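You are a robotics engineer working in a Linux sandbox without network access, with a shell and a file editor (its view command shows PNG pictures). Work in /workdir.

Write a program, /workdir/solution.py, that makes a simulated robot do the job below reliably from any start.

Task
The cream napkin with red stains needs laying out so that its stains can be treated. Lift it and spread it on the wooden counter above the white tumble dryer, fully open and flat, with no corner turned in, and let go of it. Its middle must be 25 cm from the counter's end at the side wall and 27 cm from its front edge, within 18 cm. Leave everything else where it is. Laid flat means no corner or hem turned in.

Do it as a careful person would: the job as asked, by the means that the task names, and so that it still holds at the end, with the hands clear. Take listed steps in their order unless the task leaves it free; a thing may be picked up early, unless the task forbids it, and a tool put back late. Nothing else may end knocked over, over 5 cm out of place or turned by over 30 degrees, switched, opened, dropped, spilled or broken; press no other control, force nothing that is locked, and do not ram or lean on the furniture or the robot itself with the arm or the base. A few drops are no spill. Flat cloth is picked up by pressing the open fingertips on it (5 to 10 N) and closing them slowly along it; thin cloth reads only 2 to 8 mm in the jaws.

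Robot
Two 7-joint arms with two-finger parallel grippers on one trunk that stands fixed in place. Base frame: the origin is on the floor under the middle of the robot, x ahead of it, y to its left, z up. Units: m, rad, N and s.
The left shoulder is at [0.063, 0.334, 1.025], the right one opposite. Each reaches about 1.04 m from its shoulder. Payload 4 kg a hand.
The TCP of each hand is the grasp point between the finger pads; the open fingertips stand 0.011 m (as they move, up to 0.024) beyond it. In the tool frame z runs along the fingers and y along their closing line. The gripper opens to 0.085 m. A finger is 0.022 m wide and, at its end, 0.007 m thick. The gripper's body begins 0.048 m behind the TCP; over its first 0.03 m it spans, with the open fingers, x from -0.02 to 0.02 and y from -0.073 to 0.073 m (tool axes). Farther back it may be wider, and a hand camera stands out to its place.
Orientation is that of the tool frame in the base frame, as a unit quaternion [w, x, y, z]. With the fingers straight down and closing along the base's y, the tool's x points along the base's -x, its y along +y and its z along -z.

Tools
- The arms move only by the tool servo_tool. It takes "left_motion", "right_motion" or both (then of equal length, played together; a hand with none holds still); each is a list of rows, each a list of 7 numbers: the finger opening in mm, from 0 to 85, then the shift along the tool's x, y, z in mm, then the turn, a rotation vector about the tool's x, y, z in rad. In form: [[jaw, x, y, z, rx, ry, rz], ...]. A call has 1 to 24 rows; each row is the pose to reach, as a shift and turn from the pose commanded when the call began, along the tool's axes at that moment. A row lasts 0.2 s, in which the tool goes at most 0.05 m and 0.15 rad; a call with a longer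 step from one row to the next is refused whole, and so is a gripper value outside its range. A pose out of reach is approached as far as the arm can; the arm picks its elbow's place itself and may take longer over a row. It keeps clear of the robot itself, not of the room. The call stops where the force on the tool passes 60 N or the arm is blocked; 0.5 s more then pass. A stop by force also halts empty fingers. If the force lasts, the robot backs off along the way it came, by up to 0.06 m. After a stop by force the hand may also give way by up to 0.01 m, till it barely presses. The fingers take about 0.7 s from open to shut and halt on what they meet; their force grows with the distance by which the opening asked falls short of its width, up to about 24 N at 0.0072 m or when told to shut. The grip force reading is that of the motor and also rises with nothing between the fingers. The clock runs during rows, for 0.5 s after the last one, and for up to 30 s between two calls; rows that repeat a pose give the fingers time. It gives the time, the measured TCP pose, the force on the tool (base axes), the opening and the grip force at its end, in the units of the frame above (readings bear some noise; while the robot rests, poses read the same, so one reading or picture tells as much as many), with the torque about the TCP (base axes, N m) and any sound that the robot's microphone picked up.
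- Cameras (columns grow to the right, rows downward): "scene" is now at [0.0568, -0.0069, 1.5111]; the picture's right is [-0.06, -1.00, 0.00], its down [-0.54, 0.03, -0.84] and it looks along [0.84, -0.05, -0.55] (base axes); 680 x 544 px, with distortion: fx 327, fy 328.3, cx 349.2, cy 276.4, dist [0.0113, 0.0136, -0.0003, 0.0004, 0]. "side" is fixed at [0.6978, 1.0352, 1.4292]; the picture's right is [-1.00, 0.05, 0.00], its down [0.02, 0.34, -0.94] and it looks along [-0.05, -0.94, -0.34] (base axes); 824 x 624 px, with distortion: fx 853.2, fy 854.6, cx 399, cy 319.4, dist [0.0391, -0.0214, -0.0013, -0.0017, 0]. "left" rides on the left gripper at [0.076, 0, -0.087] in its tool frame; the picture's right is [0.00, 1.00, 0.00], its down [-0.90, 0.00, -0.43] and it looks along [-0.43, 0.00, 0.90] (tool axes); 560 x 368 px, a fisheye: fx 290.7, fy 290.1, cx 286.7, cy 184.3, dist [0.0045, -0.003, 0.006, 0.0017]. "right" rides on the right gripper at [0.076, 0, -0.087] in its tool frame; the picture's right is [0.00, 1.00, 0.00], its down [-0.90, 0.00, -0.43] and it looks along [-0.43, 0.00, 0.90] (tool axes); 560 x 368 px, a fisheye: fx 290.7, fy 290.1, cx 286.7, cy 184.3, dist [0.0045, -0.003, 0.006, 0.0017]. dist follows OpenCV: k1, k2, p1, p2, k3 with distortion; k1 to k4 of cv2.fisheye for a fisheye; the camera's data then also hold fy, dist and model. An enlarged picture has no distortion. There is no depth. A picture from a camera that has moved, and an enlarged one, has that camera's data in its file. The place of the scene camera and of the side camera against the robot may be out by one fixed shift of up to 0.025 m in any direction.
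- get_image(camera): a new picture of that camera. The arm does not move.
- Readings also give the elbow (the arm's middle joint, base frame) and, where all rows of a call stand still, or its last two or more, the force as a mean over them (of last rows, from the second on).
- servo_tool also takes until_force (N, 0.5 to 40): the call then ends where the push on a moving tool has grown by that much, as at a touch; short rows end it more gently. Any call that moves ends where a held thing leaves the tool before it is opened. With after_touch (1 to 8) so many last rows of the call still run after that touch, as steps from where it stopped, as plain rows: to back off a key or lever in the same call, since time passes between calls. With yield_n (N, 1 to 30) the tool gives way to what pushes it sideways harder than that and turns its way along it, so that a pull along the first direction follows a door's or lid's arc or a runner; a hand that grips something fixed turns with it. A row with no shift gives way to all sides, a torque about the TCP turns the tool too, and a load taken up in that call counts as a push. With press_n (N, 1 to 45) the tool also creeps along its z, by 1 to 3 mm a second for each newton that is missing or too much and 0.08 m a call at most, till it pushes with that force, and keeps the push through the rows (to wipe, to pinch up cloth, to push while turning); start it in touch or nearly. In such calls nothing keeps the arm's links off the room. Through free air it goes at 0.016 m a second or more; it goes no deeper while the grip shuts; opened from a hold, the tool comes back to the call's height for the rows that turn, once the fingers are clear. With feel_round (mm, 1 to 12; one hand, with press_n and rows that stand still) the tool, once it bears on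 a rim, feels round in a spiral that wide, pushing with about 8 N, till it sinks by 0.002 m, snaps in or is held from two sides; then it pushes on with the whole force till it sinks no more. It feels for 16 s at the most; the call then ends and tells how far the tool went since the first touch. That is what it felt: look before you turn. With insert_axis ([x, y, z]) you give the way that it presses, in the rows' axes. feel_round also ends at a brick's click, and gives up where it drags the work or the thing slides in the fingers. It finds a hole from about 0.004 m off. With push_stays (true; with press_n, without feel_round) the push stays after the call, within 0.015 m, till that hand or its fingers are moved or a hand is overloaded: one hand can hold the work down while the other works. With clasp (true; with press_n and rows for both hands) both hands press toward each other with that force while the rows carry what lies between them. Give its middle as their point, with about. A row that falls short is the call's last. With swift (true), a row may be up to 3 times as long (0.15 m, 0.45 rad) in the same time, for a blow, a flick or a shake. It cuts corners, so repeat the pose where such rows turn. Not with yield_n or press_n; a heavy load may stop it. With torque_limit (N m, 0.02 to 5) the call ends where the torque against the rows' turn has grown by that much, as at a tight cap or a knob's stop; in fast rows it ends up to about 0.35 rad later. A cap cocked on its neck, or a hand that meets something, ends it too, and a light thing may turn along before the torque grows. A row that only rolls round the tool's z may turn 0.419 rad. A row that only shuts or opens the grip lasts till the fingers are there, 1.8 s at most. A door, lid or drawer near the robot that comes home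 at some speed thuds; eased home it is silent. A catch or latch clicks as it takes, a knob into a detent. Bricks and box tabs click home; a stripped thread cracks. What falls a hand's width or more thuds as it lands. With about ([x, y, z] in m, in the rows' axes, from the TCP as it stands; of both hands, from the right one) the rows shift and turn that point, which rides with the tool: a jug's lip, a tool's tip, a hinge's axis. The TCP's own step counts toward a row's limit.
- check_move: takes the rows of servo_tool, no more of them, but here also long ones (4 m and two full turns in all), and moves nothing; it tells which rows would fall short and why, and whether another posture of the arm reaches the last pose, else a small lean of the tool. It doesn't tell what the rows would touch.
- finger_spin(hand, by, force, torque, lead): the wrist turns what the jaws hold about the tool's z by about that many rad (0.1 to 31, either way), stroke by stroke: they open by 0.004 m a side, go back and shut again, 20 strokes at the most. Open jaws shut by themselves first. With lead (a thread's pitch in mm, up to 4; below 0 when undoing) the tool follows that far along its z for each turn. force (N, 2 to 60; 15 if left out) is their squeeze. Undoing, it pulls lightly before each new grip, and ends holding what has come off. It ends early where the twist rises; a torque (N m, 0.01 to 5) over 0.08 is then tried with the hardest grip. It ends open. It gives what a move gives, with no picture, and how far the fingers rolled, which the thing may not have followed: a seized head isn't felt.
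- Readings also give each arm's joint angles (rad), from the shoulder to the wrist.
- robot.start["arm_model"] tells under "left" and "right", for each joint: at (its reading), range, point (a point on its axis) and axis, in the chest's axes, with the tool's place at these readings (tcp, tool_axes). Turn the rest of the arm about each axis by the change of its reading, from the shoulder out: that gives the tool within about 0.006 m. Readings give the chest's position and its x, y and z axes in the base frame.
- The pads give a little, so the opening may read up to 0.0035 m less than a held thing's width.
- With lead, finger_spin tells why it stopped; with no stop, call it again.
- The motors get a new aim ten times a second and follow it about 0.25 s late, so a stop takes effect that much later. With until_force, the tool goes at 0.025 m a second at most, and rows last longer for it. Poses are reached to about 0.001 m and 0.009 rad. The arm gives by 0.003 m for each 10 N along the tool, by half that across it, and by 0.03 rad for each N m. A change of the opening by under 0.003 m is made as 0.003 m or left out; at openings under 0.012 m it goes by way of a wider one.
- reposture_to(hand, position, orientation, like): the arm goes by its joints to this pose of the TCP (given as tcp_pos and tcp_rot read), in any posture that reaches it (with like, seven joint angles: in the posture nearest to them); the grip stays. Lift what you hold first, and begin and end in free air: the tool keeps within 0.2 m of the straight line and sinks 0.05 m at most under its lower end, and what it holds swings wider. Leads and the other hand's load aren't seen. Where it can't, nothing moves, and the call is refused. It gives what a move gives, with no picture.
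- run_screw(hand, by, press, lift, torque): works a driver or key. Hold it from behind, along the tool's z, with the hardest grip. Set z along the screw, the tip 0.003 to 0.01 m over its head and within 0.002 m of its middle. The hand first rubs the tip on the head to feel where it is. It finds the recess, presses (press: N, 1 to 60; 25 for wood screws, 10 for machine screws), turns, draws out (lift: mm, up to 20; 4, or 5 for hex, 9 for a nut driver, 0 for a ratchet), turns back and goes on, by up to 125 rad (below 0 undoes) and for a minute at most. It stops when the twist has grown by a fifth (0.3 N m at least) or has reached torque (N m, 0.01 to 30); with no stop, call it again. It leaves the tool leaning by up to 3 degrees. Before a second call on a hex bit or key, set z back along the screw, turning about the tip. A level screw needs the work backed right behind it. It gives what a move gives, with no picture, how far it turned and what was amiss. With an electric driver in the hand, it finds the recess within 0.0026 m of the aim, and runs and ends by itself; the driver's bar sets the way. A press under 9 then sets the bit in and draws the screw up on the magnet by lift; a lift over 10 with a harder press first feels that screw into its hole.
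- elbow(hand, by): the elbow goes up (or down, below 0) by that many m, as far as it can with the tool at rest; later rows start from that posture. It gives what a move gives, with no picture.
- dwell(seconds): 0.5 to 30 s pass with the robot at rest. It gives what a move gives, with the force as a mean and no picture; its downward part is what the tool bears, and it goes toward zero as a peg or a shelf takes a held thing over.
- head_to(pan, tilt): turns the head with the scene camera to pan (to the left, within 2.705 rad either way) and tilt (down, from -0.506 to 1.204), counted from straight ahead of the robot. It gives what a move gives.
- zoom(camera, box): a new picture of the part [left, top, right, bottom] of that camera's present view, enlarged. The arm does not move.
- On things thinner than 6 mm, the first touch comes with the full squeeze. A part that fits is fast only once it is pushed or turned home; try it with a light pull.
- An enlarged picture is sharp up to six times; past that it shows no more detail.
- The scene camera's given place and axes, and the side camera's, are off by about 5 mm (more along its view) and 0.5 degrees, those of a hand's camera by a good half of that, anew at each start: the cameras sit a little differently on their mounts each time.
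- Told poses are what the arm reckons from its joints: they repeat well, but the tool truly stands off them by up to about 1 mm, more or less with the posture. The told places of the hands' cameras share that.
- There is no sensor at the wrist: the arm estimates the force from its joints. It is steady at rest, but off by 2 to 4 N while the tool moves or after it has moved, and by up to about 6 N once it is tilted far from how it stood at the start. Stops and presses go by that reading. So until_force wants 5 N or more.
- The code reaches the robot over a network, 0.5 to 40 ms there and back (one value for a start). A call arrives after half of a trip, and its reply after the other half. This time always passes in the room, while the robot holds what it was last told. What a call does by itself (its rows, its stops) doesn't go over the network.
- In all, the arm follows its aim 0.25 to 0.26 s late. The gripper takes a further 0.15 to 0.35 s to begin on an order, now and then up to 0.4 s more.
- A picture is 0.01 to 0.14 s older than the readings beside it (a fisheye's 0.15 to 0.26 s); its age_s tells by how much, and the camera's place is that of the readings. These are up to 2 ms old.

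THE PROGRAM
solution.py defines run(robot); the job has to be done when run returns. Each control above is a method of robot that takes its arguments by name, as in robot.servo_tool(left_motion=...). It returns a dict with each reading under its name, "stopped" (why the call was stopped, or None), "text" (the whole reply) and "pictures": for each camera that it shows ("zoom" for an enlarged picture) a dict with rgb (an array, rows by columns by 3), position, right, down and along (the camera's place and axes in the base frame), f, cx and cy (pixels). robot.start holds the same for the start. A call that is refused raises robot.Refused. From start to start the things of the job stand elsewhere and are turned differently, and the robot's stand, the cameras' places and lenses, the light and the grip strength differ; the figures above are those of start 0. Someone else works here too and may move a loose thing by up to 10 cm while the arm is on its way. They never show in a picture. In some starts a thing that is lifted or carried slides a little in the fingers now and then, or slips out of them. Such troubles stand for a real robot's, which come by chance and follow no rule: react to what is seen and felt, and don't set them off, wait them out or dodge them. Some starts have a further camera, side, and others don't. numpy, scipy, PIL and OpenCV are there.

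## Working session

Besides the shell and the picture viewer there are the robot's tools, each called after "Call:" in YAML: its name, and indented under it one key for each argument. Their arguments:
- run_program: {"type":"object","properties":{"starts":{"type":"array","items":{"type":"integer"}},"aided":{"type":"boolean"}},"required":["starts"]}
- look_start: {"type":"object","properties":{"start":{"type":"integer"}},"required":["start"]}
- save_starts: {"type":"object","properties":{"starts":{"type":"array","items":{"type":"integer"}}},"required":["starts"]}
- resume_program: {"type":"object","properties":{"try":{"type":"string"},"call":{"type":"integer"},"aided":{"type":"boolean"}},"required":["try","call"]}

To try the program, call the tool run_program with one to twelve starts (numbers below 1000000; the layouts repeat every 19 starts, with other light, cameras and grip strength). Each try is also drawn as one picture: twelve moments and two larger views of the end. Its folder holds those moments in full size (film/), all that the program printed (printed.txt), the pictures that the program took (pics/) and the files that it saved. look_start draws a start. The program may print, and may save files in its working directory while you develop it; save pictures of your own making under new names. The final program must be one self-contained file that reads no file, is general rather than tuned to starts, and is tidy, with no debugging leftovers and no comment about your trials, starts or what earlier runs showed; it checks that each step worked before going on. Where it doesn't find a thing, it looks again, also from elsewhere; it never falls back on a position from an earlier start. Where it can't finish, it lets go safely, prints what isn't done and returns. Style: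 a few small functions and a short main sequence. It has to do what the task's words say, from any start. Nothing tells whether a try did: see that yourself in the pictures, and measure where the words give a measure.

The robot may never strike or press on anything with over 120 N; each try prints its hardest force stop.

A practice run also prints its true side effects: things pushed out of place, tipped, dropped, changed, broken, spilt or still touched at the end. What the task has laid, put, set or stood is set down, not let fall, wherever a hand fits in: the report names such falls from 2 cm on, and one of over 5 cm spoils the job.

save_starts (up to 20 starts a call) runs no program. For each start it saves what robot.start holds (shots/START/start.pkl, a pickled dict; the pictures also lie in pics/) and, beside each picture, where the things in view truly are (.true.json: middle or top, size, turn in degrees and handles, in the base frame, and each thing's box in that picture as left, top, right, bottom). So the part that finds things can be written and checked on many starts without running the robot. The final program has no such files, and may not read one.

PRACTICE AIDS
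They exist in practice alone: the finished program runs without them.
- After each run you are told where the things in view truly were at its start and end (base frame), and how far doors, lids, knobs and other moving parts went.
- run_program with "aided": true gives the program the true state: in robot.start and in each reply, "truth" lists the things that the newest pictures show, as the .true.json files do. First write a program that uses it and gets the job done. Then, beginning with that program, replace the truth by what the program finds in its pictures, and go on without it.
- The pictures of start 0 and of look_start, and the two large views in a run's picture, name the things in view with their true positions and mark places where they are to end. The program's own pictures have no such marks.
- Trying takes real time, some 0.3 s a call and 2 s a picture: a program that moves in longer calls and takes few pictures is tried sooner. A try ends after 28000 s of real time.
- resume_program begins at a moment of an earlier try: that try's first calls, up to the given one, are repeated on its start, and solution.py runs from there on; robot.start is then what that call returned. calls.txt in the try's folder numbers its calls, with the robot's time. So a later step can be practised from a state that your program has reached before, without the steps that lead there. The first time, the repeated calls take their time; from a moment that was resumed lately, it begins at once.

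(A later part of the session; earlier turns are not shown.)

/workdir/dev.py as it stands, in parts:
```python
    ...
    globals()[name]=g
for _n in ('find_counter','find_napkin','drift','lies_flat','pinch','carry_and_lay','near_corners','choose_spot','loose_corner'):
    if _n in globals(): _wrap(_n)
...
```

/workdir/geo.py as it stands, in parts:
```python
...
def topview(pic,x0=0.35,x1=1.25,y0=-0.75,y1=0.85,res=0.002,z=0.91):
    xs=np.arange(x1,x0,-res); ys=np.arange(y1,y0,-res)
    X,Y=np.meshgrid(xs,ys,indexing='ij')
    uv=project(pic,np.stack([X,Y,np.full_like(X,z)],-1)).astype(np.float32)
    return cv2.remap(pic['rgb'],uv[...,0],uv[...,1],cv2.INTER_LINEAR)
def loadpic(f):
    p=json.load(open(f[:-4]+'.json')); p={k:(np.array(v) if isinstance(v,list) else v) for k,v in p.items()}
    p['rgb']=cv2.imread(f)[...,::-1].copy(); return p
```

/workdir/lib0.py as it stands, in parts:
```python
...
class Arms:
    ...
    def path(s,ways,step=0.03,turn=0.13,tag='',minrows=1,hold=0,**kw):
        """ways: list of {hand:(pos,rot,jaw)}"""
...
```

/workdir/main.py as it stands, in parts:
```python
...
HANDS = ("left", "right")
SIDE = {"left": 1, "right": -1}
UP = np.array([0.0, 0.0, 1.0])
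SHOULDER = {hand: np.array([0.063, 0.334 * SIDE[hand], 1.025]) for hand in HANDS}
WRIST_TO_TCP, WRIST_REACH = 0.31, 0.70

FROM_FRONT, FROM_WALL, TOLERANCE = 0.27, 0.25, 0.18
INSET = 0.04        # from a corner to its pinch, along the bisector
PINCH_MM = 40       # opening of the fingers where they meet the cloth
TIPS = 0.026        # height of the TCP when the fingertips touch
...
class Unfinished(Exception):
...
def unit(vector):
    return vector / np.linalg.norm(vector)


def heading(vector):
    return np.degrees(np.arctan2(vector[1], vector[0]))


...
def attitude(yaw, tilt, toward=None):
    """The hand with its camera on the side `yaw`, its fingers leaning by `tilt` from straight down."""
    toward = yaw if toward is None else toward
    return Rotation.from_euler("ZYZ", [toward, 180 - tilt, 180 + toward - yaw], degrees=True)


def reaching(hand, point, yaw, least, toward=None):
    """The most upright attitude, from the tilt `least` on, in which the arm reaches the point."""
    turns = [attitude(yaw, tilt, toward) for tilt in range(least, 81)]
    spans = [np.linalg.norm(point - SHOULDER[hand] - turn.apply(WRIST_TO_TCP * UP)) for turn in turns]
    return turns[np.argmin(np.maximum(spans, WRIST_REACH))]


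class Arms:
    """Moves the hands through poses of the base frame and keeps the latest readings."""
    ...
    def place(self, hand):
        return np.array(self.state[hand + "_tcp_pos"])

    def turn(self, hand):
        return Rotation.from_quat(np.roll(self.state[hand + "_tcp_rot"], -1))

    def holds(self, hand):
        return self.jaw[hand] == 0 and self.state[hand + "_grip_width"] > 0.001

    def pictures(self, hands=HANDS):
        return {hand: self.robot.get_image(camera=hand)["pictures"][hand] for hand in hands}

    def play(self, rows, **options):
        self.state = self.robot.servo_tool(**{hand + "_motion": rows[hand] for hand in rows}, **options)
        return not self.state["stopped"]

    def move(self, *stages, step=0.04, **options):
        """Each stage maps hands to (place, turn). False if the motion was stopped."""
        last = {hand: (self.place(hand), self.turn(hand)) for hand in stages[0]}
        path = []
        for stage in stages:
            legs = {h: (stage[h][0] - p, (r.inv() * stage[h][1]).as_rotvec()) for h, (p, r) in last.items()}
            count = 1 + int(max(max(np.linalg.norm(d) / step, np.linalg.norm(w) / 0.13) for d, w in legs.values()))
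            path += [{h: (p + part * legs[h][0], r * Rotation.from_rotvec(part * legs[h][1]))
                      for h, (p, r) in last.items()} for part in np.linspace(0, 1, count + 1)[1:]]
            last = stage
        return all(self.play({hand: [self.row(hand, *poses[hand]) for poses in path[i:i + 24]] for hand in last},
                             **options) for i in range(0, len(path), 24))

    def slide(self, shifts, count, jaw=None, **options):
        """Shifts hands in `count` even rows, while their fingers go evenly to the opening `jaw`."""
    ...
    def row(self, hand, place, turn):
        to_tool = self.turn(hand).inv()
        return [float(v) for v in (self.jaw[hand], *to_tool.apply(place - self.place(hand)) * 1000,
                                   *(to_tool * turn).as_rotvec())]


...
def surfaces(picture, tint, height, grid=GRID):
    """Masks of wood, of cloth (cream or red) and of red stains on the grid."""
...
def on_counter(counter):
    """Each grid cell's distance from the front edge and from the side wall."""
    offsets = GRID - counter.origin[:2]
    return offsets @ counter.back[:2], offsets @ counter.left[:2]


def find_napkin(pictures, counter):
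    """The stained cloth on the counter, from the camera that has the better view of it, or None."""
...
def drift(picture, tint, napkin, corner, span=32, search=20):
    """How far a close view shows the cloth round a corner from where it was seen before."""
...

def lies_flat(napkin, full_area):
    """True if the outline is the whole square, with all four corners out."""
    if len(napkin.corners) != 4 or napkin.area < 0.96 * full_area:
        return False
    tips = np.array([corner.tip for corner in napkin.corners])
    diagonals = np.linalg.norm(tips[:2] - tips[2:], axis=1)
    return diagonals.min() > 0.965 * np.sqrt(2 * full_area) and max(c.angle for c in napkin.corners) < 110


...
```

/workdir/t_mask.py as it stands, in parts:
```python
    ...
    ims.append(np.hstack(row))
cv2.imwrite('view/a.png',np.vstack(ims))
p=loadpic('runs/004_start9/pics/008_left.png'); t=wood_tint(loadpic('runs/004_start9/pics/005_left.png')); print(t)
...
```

```bash
cd /workdir; cp main.py main_old.py; python3 - <<'E'
s=open('main.py').read()
head=s[:s.index('def lies_flat')]
head=head.replace('''def reaching(hand, point, yaw, least, toward=None):
    """The most upright attitude, from the tilt `least` on, in which the arm reaches the point."""
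    turns = [attitude(yaw, tilt, toward) for tilt in range(least, 81)]
    spans = [np.linalg.norm(point - SHOULDER[hand] - turn.apply(WRIST_TO_TCP * UP)) for turn in turns]
    return turns[np.argmin(np.maximum(spans, WRIST_REACH))]
''','''def overreach(hand, point, turn):
    return max(0, np.linalg.norm(point - SHOULDER[hand] - turn.apply(WRIST_TO_TCP * UP)) - WRIST_REACH)


def reaching(hand, point, yaw, least, toward=None):
    """The pose at the point with the most upright attitude, from the tilt `least` on, that the arm reaches."""
    turns = (attitude(yaw, tilt, toward) for tilt in range(least, 76))
    return point, min(turns, key=lambda turn: overreach(hand, point, turn))
''')
head=head.replace("WRIST_TO_TCP, WRIST_REACH = 0.31, 0.70","WRIST_TO_TCP, WRIST_REACH = 0.31, 0.71")
head=head.replace('''        return not self.state["stopped"]

    def move(self, *stages, step=0.04, **options):
        """Each stage maps hands to (place, turn). False if the motion was stopped."""''','''        return not self.state["stopped"]

    def reached(self, poses):
        return all(np.linalg.norm(self.place(hand) - place) < 0.012 for hand, (place, _) in poses.items())

    def swing(self, hand, place, turn, like):
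        """Goes to the pose by the joints, in the posture nearest to `like`."""
        self.state = self.robot.reposture_to(hand=hand, position=place.tolist(), like=like,
                                             orientation=np.roll(turn.as_quat(), 1).tolist())
        return self.reached({hand: (place, turn)})

    def move(self, *stages, step=0.04):
        """Each stage maps hands to (place, turn). False if the motion was stopped or fell short."""''')
head=head.replace('''        return all(self.play({hand: [self.row(hand, *poses[hand]) for poses in path[i:i + 24]] for hand in last},
                             **options) for i in range(0, len(path), 24))
''','''        return all(self.play({hand: [self.row(hand, *poses[hand]) for poses in part] for hand in last})
                   and self.reached(part[-1]) for part in (path[i:i + 24] for i in range(0, len(path), 24)))
''')
open('head.py','w').write(head)
E
cat > steps.py <<'E'
def free_depth(pictures, counter, napkin, spot):
    """How far back the counter is bare behind the spot, or None if the napkin has no room there."""
    depth, along = on_counter(counter)
    bare = napkin.mask.copy()
    for hand, picture in pictures.items():
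        bare |= surfaces(picture, counter.tint[hand], counter.origin[2])[0]
    taken = cv2.morphologyEx(np.uint8(~bare), cv2.MORPH_OPEN, np.ones((13, 13))).astype(bool)
    lane = (abs(along - spot[1]) < 0.18) & (depth > 0.08)
    free = depth[taken & lane].min()
    return free if free > spot[0] + 0.13 else None


def lies_flat(napkin, side):
    """True if the outline is the whole square, with all four corners out."""
    if len(napkin.corners) != 4 or max(corner.angle for corner in napkin.corners) > 110:
        return False
    tips = np.array([corner.tip for corner in napkin.corners])
    spans = np.r_[np.linalg.norm(tips - np.roll(tips, 1, 0), axis=1),
                  np.linalg.norm(tips[:2] - tips[2:], axis=1) / np.sqrt(2), np.sqrt(napkin.area)]
    return spans.min() > max(0.94 * spans.max(), 0.9 * side)


# ---------------------------------------------------------------- steps

def lookout(hand, y=0.0, x=0.46):
    return np.array([x, np.clip(y, -0.1, 0.25) + 0.2 * SIDE[hand], 1.25]), attitude(0, 42)


def get_ready(arms):
    """Turns both hands camera up, with the elbows raised and away from the wall."""
    for hand in HANDS:
        arms.swing(hand, *lookout(hand), like=[0.7, -0.1, 0.2, 1.5, 0.4, 1.0, -0.6])


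def search(arms, what, find, y=0.0):
    """Looks with both hands, from other places too, until `find` makes out something."""
    for dy, x in ((0, 0.46), (0.2, 0.5), (-0.2, 0.42), (0.4, 0.46), (0, 0.54)):
        arms.move({hand: lookout(hand, y + dy, x) for hand in HANDS})
        found = find(arms.pictures())
        if found:
            return found
    raise Unfinished(f"{what} was not found")


def near_corners(napkin, counter):
    """The ends of the edge that faces the robot, one for each hand."""
    pairs = zip(napkin.corners, napkin.corners[1:] + napkin.corners[:1])
    left, right = max(pairs, key=lambda pair: unit(pair[0].tip - pair[1].tip) @ counter.left)
    return {"left": left, "right": right}


def pinch(arms, counter, napkin, corners):
    """Presses the open fingertips on the cloth inside each corner and shuts them. True if all hold."""
    def drifts():
        return {hand: drift(picture, counter.tint[hand], napkin, corners[hand])
                for hand, picture in arms.pictures(corners).items()}

    spots = {hand: corner.tip + INSET * corner.inward for hand, corner in corners.items()}
    for hand, spot in spots.items():
        bearing = -SIDE[hand] * np.radians(heading(spot - SHOULDER[hand]))
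        if not arms.swing(hand, *reaching(hand, spot + 0.08 * UP, heading(corners[hand].inward), 8),
                          like=[bearing, 0.6, 0.1, 1.0, 0, 1.3, 0.5]):
            return False
    seen = drifts()
    if max(map(np.linalg.norm, seen.values())) > 0.025:
        return False
    arms.slide({hand: spots[hand] + seen[hand] + (TIPS + 0.015) * UP - arms.place(hand) for hand in corners},
               3, PINCH_MM)
    for hand in corners:
        if arms.slide({hand: -0.04 * UP}, 12, until_force=5):
            return False
    counter.origin[2] = min(arms.place(hand)[2] for hand in corners) - TIPS
    if any(np.linalg.norm(now - seen[hand]) > 0.018 for hand, now in drifts().items()):
        return False
    arms.slide(dict.fromkeys(corners, 0 * UP), 4, press_n=7)
    arms.slide(dict.fromkeys(corners, 0 * UP), 12, 0, press_n=7)
    arms.slide(dict.fromkeys(corners, 0.03 * UP), 4)
    return all(arms.holds(hand) for hand in corners)


def carry_and_lay(arms, counter, spot, side, free):
    """Lifts the held edge till the cloth hangs free, then lays it from the back toward the front."""
    def stage(depth, along, height, yaws, tilt):
        middle = counter.origin + depth * counter.back + along * counter.left + height * UP
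        return {hand: reaching(hand, middle + SIDE[hand] * half * counter.left, heading(counter.back) + yaw, tilt)
                for hand, yaw in zip(HANDS, yaws)}

    half = np.linalg.norm(arms.place("left") - arms.place("right")) / 2
    start = ((arms.place("left") + arms.place("right")) / 2 - counter.origin) @ counter.left
    near, along = spot[0] - side / 2 + 0.06, spot[1]
    far = min(near + side + 0.01, free - 0.03)
    while any(overreach(hand, *pose) for hand, pose in stage(far, along, side - 0.02, (-30, 5), 45).items()):
        far -= 0.005
    legs = [[stage(0.2, start, side + 0.015, (-30, 35 if start > 0.5 else 10), 20)],
            [stage(0.2, along, side + 0.015, (-35, 10), 20)],
            [stage(far - 0.06, along, side, (-30, 5), 40), stage(far, along, side - 0.02, (-30, 5), 45)],
            [stage(far - 0.005, along, side - 0.04, (-30, 5), 45), stage(far - 0.07, along, side - 0.08, (-32, 5), 30)],
            [stage(near + 0.03, along, TIPS + 0.04, (-45, 30), 8), stage(near, along, TIPS + 0.025, (-45, 30), 8),
             stage(near, along, TIPS + 0.003, (-45, 30), 8)]]
    return all(arms.move(*leg, step=0.018) and all(map(arms.holds, HANDS)) for leg in legs)


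def smooth_out(arms, counter):
    """Opens the fingers on the counter and draws both corners outward to take the folds out."""
    arms.slide(dict.fromkeys(HANDS, 0 * UP), 4, press_n=4)
    arms.slide({hand: 0.004 * SIDE[hand] * counter.left for hand in HANDS}, 8, PINCH_MM - 4, press_n=4)
    arms.slide({hand: 0.01 * SIDE[hand] * counter.left - 0.028 * counter.back for hand in HANDS}, 10, press_n=4)


def withdraw(arms):
    arms.slide(dict.fromkeys(HANDS, 0.06 * UP), 4)
    arms.slide(dict.fromkeys(HANDS, 0.04 * UP - [0.03, 0, 0]), 3, 85)


def run(robot):
    arms = Arms(robot)
    get_ready(arms)
    counter = search(arms, "the counter", find_counter)
    napkin = search(arms, "the napkin", lambda pictures: find_napkin(pictures, counter))
    side, spot = np.sqrt(napkin.area), (FROM_FRONT - 0.065, FROM_WALL + 0.045)
    free = search(arms, "a bare place", lambda pictures: free_depth(pictures, counter, napkin, spot))
    for _ in range(3):
        if pinch(arms, counter, napkin, near_corners(napkin, counter)):
            break
        withdraw(arms)
        napkin = search(arms, "the napkin", lambda pictures: find_napkin(pictures, counter), napkin.middle[1])
    if not carry_and_lay(arms, counter, spot, side, free):
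        print("lost", arms.state["stopped"], [arms.holds(hand) for hand in HANDS])
        arms.pictures()
        robot.get_image(camera="scene")
        return
    smooth_out(arms, counter)
    withdraw(arms)
    napkin = search(arms, "the napkin", lambda pictures: find_napkin(pictures, counter), -0.3)
    print("flat", lies_flat(napkin, side))
E
sed -i "s/'choose_spot','loose_corner'/'free_depth','loose_corner'/" dev.py
cat head.py steps.py dev.py > solution.py; python3 -c "import solution"; cat > summ.py <<'E'
import sys,re,glob
for d in sorted(glob.glob(f'runs/{sys.argv[1]}_*'),key=lambda d:int(d.split('start')[1])):
    L=open(d+'/log.txt').read().split('\n')
    print('==',d, 'calls',sum(l.startswith('#') for l in L))
    last=''
    for l in L:
        if l.startswith('#'): last=l
        if l.startswith('#') and 'stop=None' not in l and 'as much as was asked' not in l: print('  ',l[:230])
        if l.strip().startswith('!'): print('  ',last[:50],l.strip()[:200])
        if any(k in l for k in sys.argv[2:]): print('  ',last.split()[0] if last else '',l.strip()[:200])
E
```

```text
(no output)
```

Call:
run_program:
  starts: [31,33,21,22,24,36]
  aided: true

```text
start 31: the program ran to its end; ended at 78 s after 37 calls; force stops 0; side effects: none; picture: runs/007_start31/film.png
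truly, at the start (base frame, m): stained napkin middle [0.726, 0.177, 0.91], its own corners [[0.873, 0.344, 0.911], [0.571, 0.323, 0.911], [0.585, 0.02, 0.911], [0.887, 0.04, 0.911]], 100% lying open; folding space top [0.741, -0.394, 0.91], turned -94.0 degrees; tumble dryer program dial middle [0.493, -0.283, 0.776], turned to -0.0 degrees (shut 0.0, open 315.0)
truly, at the end (base frame, m): stained napkin middle [0.677, -0.333, 0.911], its own corners [[0.839, -0.181, 0.911], [0.537, -0.179, 0.911], [0.523, -0.475, 0.915], [0.822, -0.485, 0.911]], 100% lying open; folding space top [0.741, -0.394, 0.91], turned -94.0 degrees
truly, parts that move: tumble dryer program dial turns from 0 (shut) to 315 (open) degrees: -0 at the start, -0 to -0 on the way, -0 at the end; iron heat dial turns from 0 (shut) to 270 (open) degrees: 0 at the start, 0 to 0 on the way, 0 at the end; tumble dryer water tank slides from 0 (shut) to 200 (open) mm: 0 at the start, 0 to 0 on the way, 0 at the end; laundry cupboard right door turns from 0 (shut) to 100 (open) degrees: 0 at the start, 0 to 0 on the way, 0 at the end; tumble dryer start button slides from 0 (shut) to 2 (open) mm: -0 at the start, -0 to -0 on the way, -0 at the end
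flat True

start 33: the program ran to its end; ended at 98 s after 49 calls; force stops 0; side effects: none; picture: runs/007_start33/film.png
truly, at the start (base frame, m): stained napkin middle [0.728, 0.213, 0.91], its own corners [[0.873, 0.38, 0.911], [0.572, 0.358, 0.911], [0.587, 0.055, 0.911], [0.889, 0.077, 0.911]], 100% lying open; folding space top [0.745, -0.359, 0.91], turned -93.0 degrees; utility light switch middle [0.132, -0.56, 1.15], turned to 20.0 degrees (shut 0.0, open 20.0)
truly, at the end (base frame, m): stained napkin middle [0.686, -0.291, 0.911], its own corners [[0.853, -0.146, 0.911], [0.551, -0.129, 0.911], [0.525, -0.423, 0.915], [0.825, -0.449, 0.911]], 100% lying open; folding space top [0.745, -0.359, 0.91], turned -93.0 degrees; utility light switch middle [0.132, -0.56, 1.15], turned to 20.0 degrees (shut 0.0, open 20.0)
truly, parts that move: utility light switch turns from 0 (shut) to 20 (open) degrees: 20 at the start, 20 to 20 on the way, 20 at the end; iron heat dial turns from 0 (shut) to 270 (open) degrees: 0 at the start, 0 to 0 on the way, 0 at the end; tumble dryer water tank slides from 0 (shut) to 200 (open) mm: 0 at the start, 0 to 0 on the way, 0 at the end; tumble dryer program dial turns from 0 (shut) to 315 (open) degrees: -0 at the start, -0 to -0 on the way, -0 at the end; laundry cupboard right door turns from 0 (shut) to 100 (open) degrees: 0 at the start, 0 to 0 on the way, 0 at the end; tumble dryer start button slides from 0 (shut) to 2 (open) mm: -0 at the start, -0 to -0 on the way, -0 at the end
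flat True

start 21: the program ran to its end; ended at 78 s after 37 calls; force stops 0; side effects: none; picture: runs/007_start21/film.png
truly, at the start (base frame, m): stained napkin middle [0.749, 0.239, 0.91], its own corners [[0.885, 0.414, 0.911], [0.585, 0.376, 0.911], [0.617, 0.074, 0.911], [0.918, 0.112, 0.911]], 100% lying open; folding space top [0.797, -0.33, 0.91], turned -90.0 degrees; tumble dryer program dial middle [0.543, -0.234, 0.776], turned to -0.0 degrees (shut 0.0, open 315.0); tumble dryer water tank middle [0.626, -0.051, 0.768], slid to 0.0 (shut 0.0, open 0.2)
truly, at the end (base frame, m): stained napkin middle [0.721, -0.282, 0.911], its own corners [[0.839, -0.132, 0.911], [0.579, -0.133, 0.911], [0.571, -0.425, 0.912], [0.873, -0.427, 0.912]], 98% lying open; folding space top [0.797, -0.33, 0.91], turned -90.0 degrees
truly, parts that move: tumble dryer program dial turns from 0 (shut) to 315 (open) degrees: -0 at the start, -0 to -0 on the way, -0 at the end; tumble dryer water tank slides from 0 (shut) to 200 (open) mm: 0 at the start, 0 to 0 on the way, 0 at the end; iron heat dial turns from 0 (shut) to 270 (open) degrees: 0 at the start, 0 to 0 on the way, 0 at the end; laundry cupboard right door turns from 0 (shut) to 100 (open) degrees: 0 at the start, 0 to 0 on the way, 0 at the end; tumble dryer power button slides from 0 (shut) to 2 (open) mm: -0 at the start, -0 to -0 on the way, -0 at the end
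flat False

start 22: the program ran to its end; ended at 79 s after 37 calls; force stops 0; side effects: none; picture: runs/007_start22/film.png
truly, at the start (base frame, m): stained napkin middle [0.682, 0.324, 0.91], its own corners [[0.797, 0.514, 0.911], [0.503, 0.44, 0.911], [0.572, 0.144, 0.911], [0.865, 0.218, 0.911]], 100% lying open; folding space top [0.798, -0.235, 0.91], turned -83.0 degrees; tumble dryer water tank middle [0.595, 0.021, 0.768], slid to 0.0 (shut 0.0, open 0.2); tumble dryer program dial middle [0.534, -0.17, 0.776], turned to -0.0 degrees (shut 0.0, open 315.0); tumble dryer power button middle [0.56, -0.323, 0.76], slid to -0.0 (shut 0.0, open 0.002)
truly, at the end (base frame, m): stained napkin middle [0.723, -0.197, 0.911], its own corners [[0.86, -0.022, 0.911], [0.564, -0.063, 0.911], [0.593, -0.36, 0.913], [0.891, -0.324, 0.911]], 100% lying open; folding space top [0.798, -0.235, 0.91], turned -83.0 degrees
truly, parts that move: tumble dryer water tank slides from 0 (shut) to 200 (open) mm: 0 at the start, 0 to 0 on the way, 0 at the end; tumble dryer program dial turns from 0 (shut) to 315 (open) degrees: -0 at the start, -0 to -0 on the way, -0 at the end; tumble dryer power button slides from 0 (shut) to 2 (open) mm: -0 at the start, -0 to -0 on the way, -0 at the end; iron heat dial turns from 0 (shut) to 270 (open) degrees: 0 at the start, 0 to 0 on the way, 0 at the end; laundry cupboard right door turns from 0 (shut) to 100 (open) degrees: 0 at the start, 0 to 0 on the way, 0 at the end; iron socket switch turns from 0 (shut) to 20 (open) degrees: 20 at the start, 20 to 20 on the way, 20 at the end; tumble dryer start button slides from 0 (shut) to 2 (open) mm: -0 at the start, -0 to -0 on the way, -0 at the end
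flat True

start 24: the program ran to its end; ended at 78 s after 37 calls; force stops 0; side effects: none; picture: runs/007_start24/film.png
truly, at the start (base frame, m): stained napkin middle [0.758, 0.213, 0.91], its own corners [[0.911, 0.374, 0.911], [0.609, 0.366, 0.911], [0.61, 0.063, 0.911], [0.913, 0.07, 0.911]], 100% lying open; folding space top [0.748, -0.358, 0.91], turned -96.0 degrees; utility light switch middle [0.126, -0.53, 1.15], turned to 20.0 degrees (shut 0.0, open 20.0)
truly, at the end (base frame, m): stained napkin middle [0.686, -0.304, 0.911], its own corners [[0.863, -0.171, 0.911], [0.565, -0.132, 0.912], [0.517, -0.426, 0.911], [0.815, -0.471, 0.912]], 100% lying open; folding space top [0.748, -0.358, 0.91], turned -96.0 degrees; utility light switch middle [0.126, -0.53, 1.15], turned to 20.0 degrees (shut 0.0, open 20.0)
truly, parts that move: utility light switch turns from 0 (shut) to 20 (open) degrees: 20 at the start, 20 to 20 on the way, 20 at the end; iron heat dial turns from 0 (shut) to 270 (open) degrees: 0 at the start, 0 to 0 on the way, 0 at the end; tumble dryer water tank slides from 0 (shut) to 200 (open) mm: 0 at the start, 0 to 0 on the way, 0 at the end; tumble dryer program dial turns from 0 (shut) to 315 (open) degrees: -0 at the start, -0 to -0 on the way, -0 at the end; laundry cupboard right door turns from 0 (shut) to 100 (open) degrees: 0 at the start, 0 to 0 on the way, 0 at the end; tumble dryer power button slides from 0 (shut) to 2 (open) mm: -0 at the start, -0 to -0 on the way, -0 at the end; tumble dryer start button slides from 0 (shut) to 2 (open) mm: -0 at the start, -0 to -0 on the way, -0 at the end
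flat True

start 36: the program ran to its end; ended at 81 s after 37 calls; force stops 0; side effects: none; picture: runs/007_start36/film.png
truly, at the start (base frame, m): stained napkin middle [0.72, 0.198, 0.91], its own corners [[0.865, 0.367, 0.911], [0.564, 0.344, 0.911], [0.58, 0.04, 0.911], [0.882, 0.063, 0.911]], 100% lying open; folding space top [0.739, -0.372, 0.91], turned -93.0 degrees; tumble dryer water tank middle [0.583, -0.085, 0.768], slid to 0.0 (shut 0.0, open 0.2); tumble dryer program dial middle [0.49, -0.263, 0.776], turned to -0.0 degrees (shut 0.0, open 315.0)
truly, at the end (base frame, m): stained napkin middle [0.67, -0.321, 0.911], its own corners [[0.842, -0.181, 0.911], [0.544, -0.158, 0.916], [0.508, -0.451, 0.912], [0.806, -0.483, 0.911]], 100% lying open; folding space top [0.739, -0.372, 0.91], turned -93.0 degrees
truly, parts that move: tumble dryer water tank slides from 0 (shut) to 200 (open) mm: 0 at the start, 0 to 0 on the way, 0 at the end; tumble dryer program dial turns from 0 (shut) to 315 (open) degrees: -0 at the start, -0 to -0 on the way, -0 at the end; iron heat dial turns from 0 (shut) to 270 (open) degrees: 0 at the start, 0 to 0 on the way, 0 at the end; laundry cupboard right door turns from 0 (shut) to 100 (open) degrees: 0 at the start, 0 to 0 on the way, 0 at the end; iron socket switch turns from 0 (shut) to 20 (open) degrees: 20 at the start, 20 to 20 on the way, 20 at the end
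flat True
```

```bash
cd /workdir; python3 summ.py 007 drift free_depth find_napkin; cat > tr.sh <<'E'
grep -E "^#|  T " $1/log.txt | grep -v get_image | cut -c1-170 | grep -A1 -E "$2" | grep -v '^--' | paste - - | sed -e 's/servo_tool.*stop=None//' -e 's/[][,]//g' | awk '{$2="";print}'
E
sh tr.sh runs/007_start21 "carry|smooth|withdraw"; for d in runs/007_*; do grep "  T " $d/log.txt | tail -1 | cut -c1-60; done; ls runs/007_start21/pics
```

```text
== runs/007_start21 calls 37
   #8 > find_napkin: mid [0.752 0.239 0.92 ] area 0.0869 [0.623 0.083]/51/86 [0.917 0.117]/148/81 [0.883 0.41 ]/-126/72 [0.595 0.372]/-37/82
   #11 > free_depth: np.float64(0.49665041350791234)
   #14 #14 [0.0] pictures<drifts<pinch<g get_image {'camera': 'left'} stop=None
   #15 #15 [0.0] pictures<drifts<pinch<g get_image {'camera': 'right'} stop=None
   #15 > drift: array([ 0.002, -0.002,  0.   ])
   #15 > drift: array([-0.004,  0.   ,  0.   ])
   #19 #19 [0.0] pictures<drifts<pinch<g get_image {'camera': 'left'} stop=None
   #20 #20 [0.0] pictures<drifts<pinch<g get_image {'camera': 'right'} stop=None
   #20 > drift: array([ 0.004, -0.004,  0.   ])
   #20 > drift: array([-0.004,  0.   ,  0.   ])
   #37 > find_napkin: mid [ 0.728 -0.278  0.909] area 0.0888 [ 0.584 -0.424]/39/77 [ 0.875 -0.424]/139/81 [ 0.865 -0.118]/-124/85 [ 0.584 -0.13 ]/-42/80
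== runs/007_start22 calls 37
   #8 > find_napkin: mid [0.685 0.329 0.906] area 0.0916 [0.578 0.15 ]/60/86 [0.866 0.224]/153/81 [0.798 0.517]/-117/71 [0.508 0.441]/-31/82
   #11 > free_depth: np.float64(0.5819168556116688)
   #14 #14 [0.0] pictures<drifts<pinch<g get_image {'camera': 'left'} stop=None
   #15 #15 [0.0] pictures<drifts<pinch<g get_image {'camera': 'right'} stop=None
   #15 > drift: array([ 0.   , -0.006,  0.   ])
   #15 > drift: array([-0.002, -0.006,  0.   ])
   #19 #19 [0.0] pictures<drifts<pinch<g get_image {'camera': 'left'} stop=None
   #20 #20 [0.0] pictures<drifts<pinch<g get_image {'camera': 'right'} stop=None
   #20 > drift: array([-0.002, -0.004,  0.   ])
   #20 > drift: array([-0.002, -0.006,  0.   ])
   #37 > find_napkin: mid [ 0.727 -0.199  0.908] area 0.0875 [ 0.569 -0.071]/-36/81 [ 0.595 -0.359]/49/81 [ 0.887 -0.328]/146/85 [ 0.858 -0.028]/-126/72
== runs/007_start24 calls 37
   #8 > find_napkin: mid [0.756 0.209 0.911] area 0.0872 [0.612 0.062]/45/90 [0.907 0.071]/141/78 [0.906 0.361]/-132/70 [0.612 0.358]/-42/80
   #11 > free_depth: np.float64(0.6179521803793565)
   #14 #14 [0.0] pictures<drifts<pinch<g get_image {'camera': 'left'} stop=None
   #15 #15 [0.0] pictures<drifts<pinch<g get_image {'camera': 'right'} stop=None
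   #15 > drift: array([-0.002,  0.004,  0.   ])
   #15 > drift: array([0.006, 0.006, 0.   ])
   #19 #19 [0.0] pictures<drifts<pinch<g get_image {'camera': 'left'} stop=None
   #20 #20 [0.0] pictures<drifts<pinch<g get_image {'camera': 'right'} stop=None
   #20 > drift: array([-0.002,  0.002,  0.   ])
   #20 > drift: array([0.006, 0.006, 0.   ])
   #37 > find_napkin: mid [ 0.696 -0.305  0.909] area 0.0879 [ 0.527 -0.423]/33/79 [ 0.816 -0.472]/131/82 [ 0.865 -0.173]/-141/70 [ 0.576 -0.136]/-52/85
== runs/007_start31 calls 37
   #8 > find_napkin: mid [0.727 0.182 0.911] area 0.0870 [0.593 0.028]/49/90 [0.883 0.051]/143/82 [0.866 0.344]/-130/74 [0.582 0.326]/-43/86
   #11 > free_depth: np.float64(0.6082906815038669)
   #14 #14 [0.0] pictures<drifts<pinch<g get_image {'camera': 'left'} stop=None
   #15 #15 [0.0] pictures<drifts<pinch<g get_image {'camera': 'right'} stop=None
   #15 > drift: array([ 0.   , -0.004,  0.   ])
   #15 > drift: array([-0.002, -0.008,  0.   ])
   #19 #19 [0.0] pictures<drifts<pinch<g get_image {'camera': 'left'} stop=None
   #20 #20 [0.0] pictures<drifts<pinch<g get_image {'camera': 'right'} stop=None
   #20 > drift: array([ 0.   , -0.006,  0.   ])
   #20 > drift: array([-0.002, -0.008,  0.   ])
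   #37 > find_napkin: mid [ 0.678 -0.333  0.908] area 0.0862 [ 0.527 -0.476]/45/73 [ 0.816 -0.484]/137/78 [ 0.83  -0.182]/-135/72 [ 0.54 -0.18]/-41/81
== runs/007_start33 calls 49
   #8 > find_napkin: mid [0.715 0.208 0.929] area 0.0792 [0.585 0.065]/47/86 [0.866 0.086]/144/81 [0.847 0.364]/-128/77 [0.573 0.344]/-41/82
   #11 > free_depth: np.float64(0.4767862140008766)
   #14 #14 [0.0] pictures<drifts<pinch<g get_image {'camera': 'left'} stop=None
   #15 #15 [0.0] pictures<drifts<pinch<g get_image {'camera': 'right'} stop=None
   #15 > drift: array([0.01 , 0.002, 0.   ])
   #15 > drift: array([0.01 , 0.002, 0.   ])
   #23 > find_napkin: mid [0.716 0.222 0.929] area 0.0793 [0.589 0.074]/49/81 [0.867 0.099]/144/81 [0.845 0.378]/-127/74 [0.57  0.354]/-40/81
   #26 #26 [0.0] pictures<drifts<pinch<g get_image {'camera': 'left'} stop=None
   #27 #27 [0.0] pictures<drifts<pinch<g get_image {'camera': 'right'} stop=None
   #27 > drift: array([ 0.008, -0.01 ,  0.   ])
   #27 > drift: array([ 0.01, -0.01,  0.  ])
   #31 #31 [0.0] pictures<drifts<pinch<g get_image {'camera': 'left'} stop=None
   #32 #32 [0.0] pictures<drifts<pinch<g get_image {'camera': 'right'} stop=None
   #32 > drift: array([ 0.016, -0.018,  0.   ])
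   #32 > drift: array([ 0.014, -0.008,  0.   ])
   #49 > find_napkin: mid [ 0.695 -0.292  0.909] area 0.0899 [ 0.532 -0.422]/36/80 [ 0.832 -0.443]/137/77 [ 0.862 -0.15 ]/-138/77 [ 0.563 -0.13 ]/-47/78
== runs/007_start36 calls 37
   #8 > find_napkin: mid [0.716 0.201 0.917] area 0.0849 [0.59  0.048]/51/84 [0.872 0.07 ]/144/81 [0.854 0.361]/-130/73 [0.564 0.335]/-41/82
   #11 > free_depth: np.float64(0.6033614687273274)
   #14 #14 [0.0] pictures<drifts<pinch<g get_image {'camera': 'left'} stop=None
   #15 #15 [0.0] pictures<drifts<pinch<g get_image {'camera': 'right'} stop=None
   #15 > drift: array([0.002, 0.   , 0.   ])
   #15 > drift: array([ 0.004, -0.002,  0.   ])
   #19 #19 [0.0] pictures<drifts<pinch<g get_image {'camera': 'left'} stop=None
   #20 #20 [0.0] pictures<drifts<pinch<g get_image {'camera': 'right'} stop=None
   #20 > drift: array([ 0.006, -0.002,  0.   ])
   #20 > drift: array([ 0.004, -0.002,  0.   ])
   #22 [45.2] slide<pinch<g servo_tool {'press_n': 7} stop=stopped in row 11 (left hand): the held thing left the tool; the commanded pose is now the measured one
   #37 > find_napkin: mid [ 0.676 -0.322  0.909] area 0.0886 [ 0.514 -0.451]/38/77 [ 0.808 -0.482]/133/77 [ 0.843 -0.185]/-140/73 [ 0.555 -0.156]/-51/86
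#24  move<carry_and_lay<g T 0.756 0.231 1.11 top 1.217 open 0.11 0.753 0.391 0.973 0.701 0.345 1.173 0.698 0.103 1.185 0.778 0.095 0.965
#25  move<carry_and_lay<g T 0.751 -0.199 1.11 top 1.218 open 0.12 0.709 -0.049 0.983 0.708 -0.093 1.166 0.68 -0.316 1.196 0.752 -0.325 0.954
#26  move<carry_and_lay<g T 0.749 -0.269 1.11 top 1.22 open 0.12 0.696 -0.129 0.984 0.708 -0.164 1.165 0.679 -0.384 1.197 0.749 -0.389 0.95
#27  move<carry_and_lay<g T 0.933 -0.272 1.089 top 1.197 open 0.15 0.893 -0.147 0.959 0.901 -0.181 1.131 0.862 -0.384 1.15 0.948 -0.389 0.932
#28  move<carry_and_lay<g T 0.86 -0.269 1.021 top 1.13 open 0.25 0.826 -0.136 0.911 0.816 -0.17 1.071 0.782 -0.384 1.099 0.923 -0.394 0.912
#29  move<carry_and_lay<g T 0.739 -0.27 0.913 top 0.933 open 0.85 0.826 -0.136 0.911 0.603 -0.139 0.911 0.596 -0.401 0.931 0.889 -0.41 0.912
#30  slide<smooth_out T 0.74 -0.27 0.913 top 0.932 open 0.85 0.826 -0.136 0.911 0.604 -0.139 0.911 0.596 -0.399 0.93 0.889 -0.41 0.912
#31  slide<smooth_out T 0.74 -0.273 0.913 top 0.93 open 0.92 0.827 -0.135 0.911 0.609 -0.127 0.911 0.598 -0.415 0.911 0.894 -0.411 0.912
#32  slide<smooth_out T 0.723 -0.277 0.911 top 0.927 open 0.97 0.839 -0.133 0.911 0.582 -0.123 0.911 0.574 -0.42 0.919 0.871 -0.425 0.912
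#33  slide<withdraw T 0.721 -0.282 0.911 top 0.929 open 0.98 0.839 -0.132 0.911 0.579 -0.133 0.911 0.571 -0.425 0.912 0.873 -0.427 0.912
#34  slide<withdraw T 0.721 -0.282 0.911 top 0.929 open 0.98 0.839 -0.132 0.911 0.579 -0.133 0.911 0.571 -0.425 0.912 0.873 -0.427 0.912
     T [0.721, -0.282, 0.911] top 0.929 open 0.98 [[0.839, -
     T [0.723, -0.197, 0.911] top 0.916 open 1.0 [[0.86, -0.
     T [0.686, -0.304, 0.911] top 0.916 open 1.0 [[0.863, -0
     T [0.677, -0.333, 0.911] top 0.917 open 1.0 [[0.839, -0
     T [0.686, -0.291, 0.911] top 0.92 open 1.0 [[0.853, -0.
     T [0.67, -0.321, 0.911] top 0.921 open 1.0 [[0.842, -0.
000_left.json
000_left.png
000_right.json
000_right.png
000_scene.json
000_scene.png
000_side.json
000_side.png
006_left.json
006_left.png
007_right.json
007_right.png
009_left.json
009_left.png
010_right.json
010_right.png
012_left.json
012_left.png
013_right.json
013_right.png
017_left.json
017_left.png
018_right.json
018_right.png
023_left.json
023_left.png
024_right.json
024_right.png
047_left.json
047_left.png
048_right.json
048_right.png
```

View /workdir/runs/007_start21/film.png

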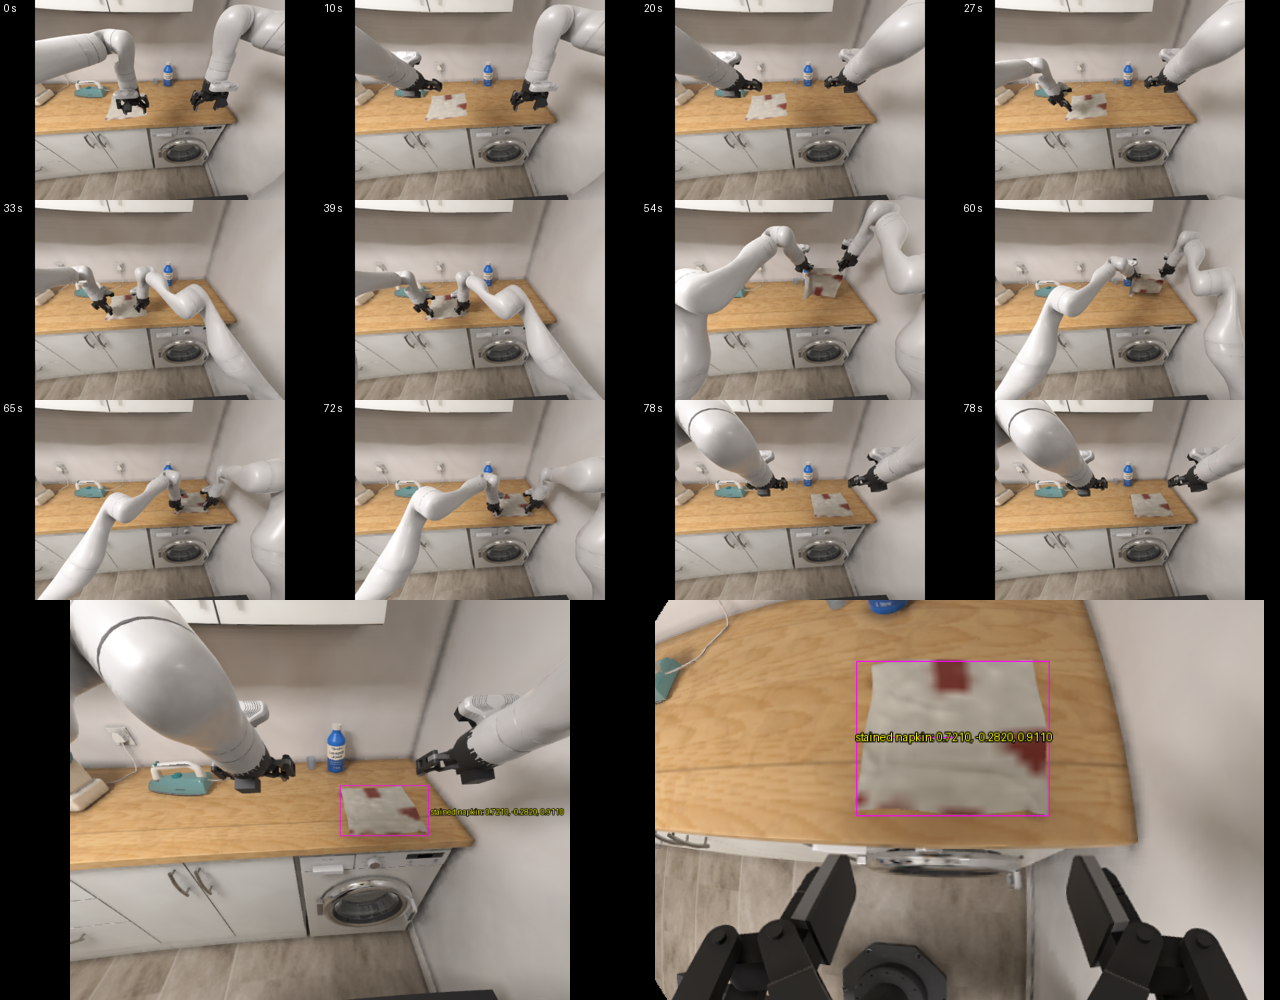

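```bash
cd /workdir; grep find_counter runs/007_start21/log.txt | cut -c1-160; sed -n 20,30p runs/007_start21/calls.txt | cut -c1-100; grep -A3 -E "^#(24|27|28) " runs/007_start21/log.txt | cut -c1-140
cat > exp5.py <<'E'

def T(arms):
    t=arms.state['truth']; t=t['things'] if isinstance(t,dict) else t
    return [x for x in t if 'napkin' in x['name']][0]
def run(robot):
    arms=Arms(robot); arms.jaw=dict.fromkeys(HANDS,0)
    half=np.linalg.norm(arms.place("left")-arms.place("right"))/2
    def stage(x,y,z,yaws,tow=(-30,5),tilt=45,th=0):
        l=np.array([-np.sin(np.radians(th)),np.cos(np.radians(th)),0])
        return {h:reaching(h,np.array([x,y,z])+SIDE[h]*half*l,yw,tilt,t) for h,yw,t in zip(HANDS,yaws,tow)}
    def go(name,*st):
        ok=arms.move(*st,step=0.025); arms.slide(dict.fromkeys(HANDS,0*UP),5)
        t=T(arms); m=(arms.place('left')+arms.place('right'))/2; c=np.array(t['own_corners'])
        print(name,ok,'ctr',((t['centre']-m)*1e3).round(),'FL',((c[0]-arms.place('left'))*1e3).round(),'FR',((c[3]-arms.place('right'))*1e3).round(),'ql',np.round(arms.state['left_joint angles'],1),'Fy',round(arms.state['right_force'][1],1))
    for yaws in ((-45,45),(-70,70),(-90,90)):
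        go(('lift',yaws),stage(0.72,0.0,1.22,yaws,(-30,20),10))
    for yaws in ((-90,90),(-70,70),(-70,45),(-50,45),(-30,5),(0,0),(30,-30)):
        go(('far',yaws),stage(0.9,-0.27,1.215,yaws))
        if yaws in((-90,90),(-70,45),(-30,5)): robot.get_image(camera='scene')
E
cat head.py steps.py exp5.py dev.py > solution.py
```

```text
   > find_counter: Counter(origin=array([ 0.517, -0.562,  0.92 ]), back=array([ 1.   , -0.015,  0.   ]), left=array([0.015, 1.   , 0.   ]), tint={'left': (np.fl
20 38.0 s get_image
21 39.3 s servo_tool
22 43.6 s servo_tool
23 44.9 s servo_tool
24 48.8 s servo_tool
25 54.1 s servo_tool
26 55.4 s servo_tool
27 58.1 s servo_tool
28 60.2 s servo_tool
29 64.1 s servo_tool
30 65.4 s servo_tool
#24 [48.8] move<carry_and_lay<g servo_tool {} stop=None
     l 0.731 0.343 1.219 F 0.4 -0.3 0.6 w 0.0019 el 0.31 0.39 1.36 q -0.2 0.7 -0.1 0.5 -0.2 1.6 0.6
     r 0.726 0.116 1.219 F -1.1 -0.2 -1.2 w 0.0015 el 0.28 -0.16 1.34 q 0.7 0.7 0.3 0.6 -0.3 1.1 0.1
     T [0.756, 0.231, 1.11] top 1.217 open 0.11 [[0.753, 0.391, 0.973], [0.701, 0.345, 1.173], [0.698, 0.103, 1.185], [0.778, 0.095, 0.965]]
--
#27 [58.1] move<carry_and_lay<g servo_tool {} stop=None
     l 0.894 -0.162 1.183 F -1.9 -3.3 2.4 w 0.0019 el 0.37 0.16 1.25 q 0.5 1.0 -0.0 0.5 0.0 0.3 0.0
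     r 0.892 -0.385 1.185 F -1.9 4.7 0.4 w 0.0015 el 0.36 -0.34 1.32 q -0.0 0.8 0.3 0.6 -0.5 1.0 0.3
     T [0.933, -0.272, 1.089] top 1.197 open 0.15 [[0.893, -0.147, 0.959], [0.901, -0.181, 1.131], [0.862, -0.384, 1.15], [0.948, -0.389, 0.
#28 [60.2] move<carry_and_lay<g servo_tool {} stop=None
     l 0.825 -0.160 1.125 F -0.6 -4.2 1.8 w 0.0019 el 0.35 0.15 1.27 q 0.6 0.9 -0.0 0.5 0.0 0.7 -0.0
     r 0.822 -0.383 1.123 F -1.0 4.1 -0.6 w 0.0015 el 0.37 -0.34 1.31 q -0.0 0.8 0.4 0.5 -0.4 1.3 0.3
     T [0.86, -0.269, 1.021] top 1.13 open 0.25 [[0.826, -0.136, 0.911], [0.816, -0.17, 1.071], [0.782, -0.384, 1.099], [0.923, -0.394, 0.91
```

Call:
resume_program:
  try: "007_start21"
  call: 24
  aided: true

```text
start 21: the program ran to its end; ended at 82 s after 23 calls; force stops 0; side effects: stained napkin is still touched; picture: runs/008_start21/film.png
truly, at the start (base frame, m): stained napkin middle [0.749, 0.239, 0.91], its own corners [[0.885, 0.414, 0.911], [0.585, 0.376, 0.911], [0.617, 0.074, 0.911], [0.918, 0.112, 0.911]], 100% lying open; folding space top [0.797, -0.33, 0.91], turned -90.0 degrees; tumble dryer program dial middle [0.543, -0.234, 0.776], turned to -0.0 degrees (shut 0.0, open 315.0); tumble dryer water tank middle [0.626, -0.051, 0.768], slid to 0.0 (shut 0.0, open 0.2)
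truly, at the end (base frame, m): stained napkin middle [0.931, -0.27, 1.12], its own corners [[0.897, -0.124, 0.984], [0.896, -0.209, 1.181], [0.877, -0.352, 1.185], [0.936, -0.375, 0.968]], 11% lying open; folding space top [0.797, -0.33, 0.91], turned -90.0 degrees; laundry liquid cap middle [1.058, -0.129, 1.139], turned -90.0 degrees; laundry liquid bottle middle [1.058, -0.129, 1.028], turned -90.0 degrees; dosing cup middle [1.078, 0.001, 0.94], turned 180.0 degrees
truly, parts that move: tumble dryer program dial turns from 0 (shut) to 315 (open) degrees: -0 at the start, -0 to -0 on the way, -0 at the end; tumble dryer water tank slides from 0 (shut) to 200 (open) mm: 0 at the start, 0 to 0 on the way, 0 at the end; iron heat dial turns from 0 (shut) to 270 (open) degrees: 0 at the start, 0 to 0 on the way, 0 at the end; laundry cupboard right door turns from 0 (shut) to 100 (open) degrees: 0 at the start, 0 to 0 on the way, 0 at the end
('lift', (-45, 45)) True ctr [  22.    4. -113.] FL [  22.   49. -246.] FR [  43.  -10. -265.] ql [ 0.2  0.6 -0.1  0.5 -0.1  1.4  0.5] Fy 0.9
('lift', (-70, 70)) True ctr [  19.    6. -114.] FL [  33.   47. -246.] FR [  39.   -2. -267.] ql [ 0.2  0.6 -0.2  0.5 -0.   1.4  0.9] Fy 1.3
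('lift', (-90, 90)) True ctr [  18.    6. -115.] FL [  44.   41. -246.] FR [  24.   -2. -270.] ql [ 0.2  0.7 -0.2  0.5  0.   1.5  1.2] Fy 2.4
('far', (-90, 90)) True ctr [  29.    8. -101.] FL [  45.   39. -221.] FR [  31.   11. -264.] ql [ 0.5  1.  -0.1  0.4  0.1  0.4  1. ] Fy 0.3
('far', (-70, 70)) True ctr [  28.    6. -100.] FL [  18.   45. -221.] FR [  26.    7. -262.] ql [ 0.5  1.  -0.1  0.4  0.1  0.4  0.7] Fy 0.1
('far', (-70, 45)) True ctr [ 29.   5. -99.] FL [  21.   46. -220.] FR [  32.    3. -258.] ql [ 0.5  1.  -0.   0.4  0.1  0.4  0.7] Fy 0.6
('far', (-50, 45)) True ctr [ 30.   5. -98.] FL [   6.   46. -220.] FR [  31.    2. -259.] ql [ 0.5  1.  -0.   0.3  0.   0.5  0.4] Fy 0.3
('far', (-30, 5)) True ctr [ 33.   1. -95.] FL [  -7.   42. -219.] FR [  33.   -8. -251.] ql [ 0.5  1.   0.   0.3 -0.1  0.4  0. ] Fy 3.1
('far', (0, 0)) True ctr [ 34.   3. -94.] FL [   7.   50. -222.] FR [  38.   -2. -250.] ql [ 0.5  1.   0.1  0.4 -0.2  0.4 -0.5] Fy 4.4
('far', (30, -30)) True ctr [ 32.  -1. -95.] FL [  -0.   39. -231.] FR [  36.    1. -248.] ql [ 0.6  1.   0.2  0.3 -0.3  0.5 -1. ] Fy 12.3
```

```bash
cd /workdir; cat > t_final.py <<'E'
import sys,glob
from geo import *
ims=[]
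for d in sys.argv[1:]:
    row=[]
    for h in('left','right'):
        f=sorted(glob.glob(f'runs/{d}/pics/*_{h}.png'))[-1]
        v=topview(loadpic(f),0.48,0.94,-0.53,0.03,0.00125)
        v=np.ascontiguousarray(v[...,::-1]); cv2.putText(v,d+h,(3,14),0,0.5,(0,0,255),1); row.append(v)
    ims.append(np.vstack(row))
cv2.imwrite('view/a.png',np.hstack(ims))
E
python3 t_final.py 007_start21 007_start36 007_start24
```

```text
(no output)
```

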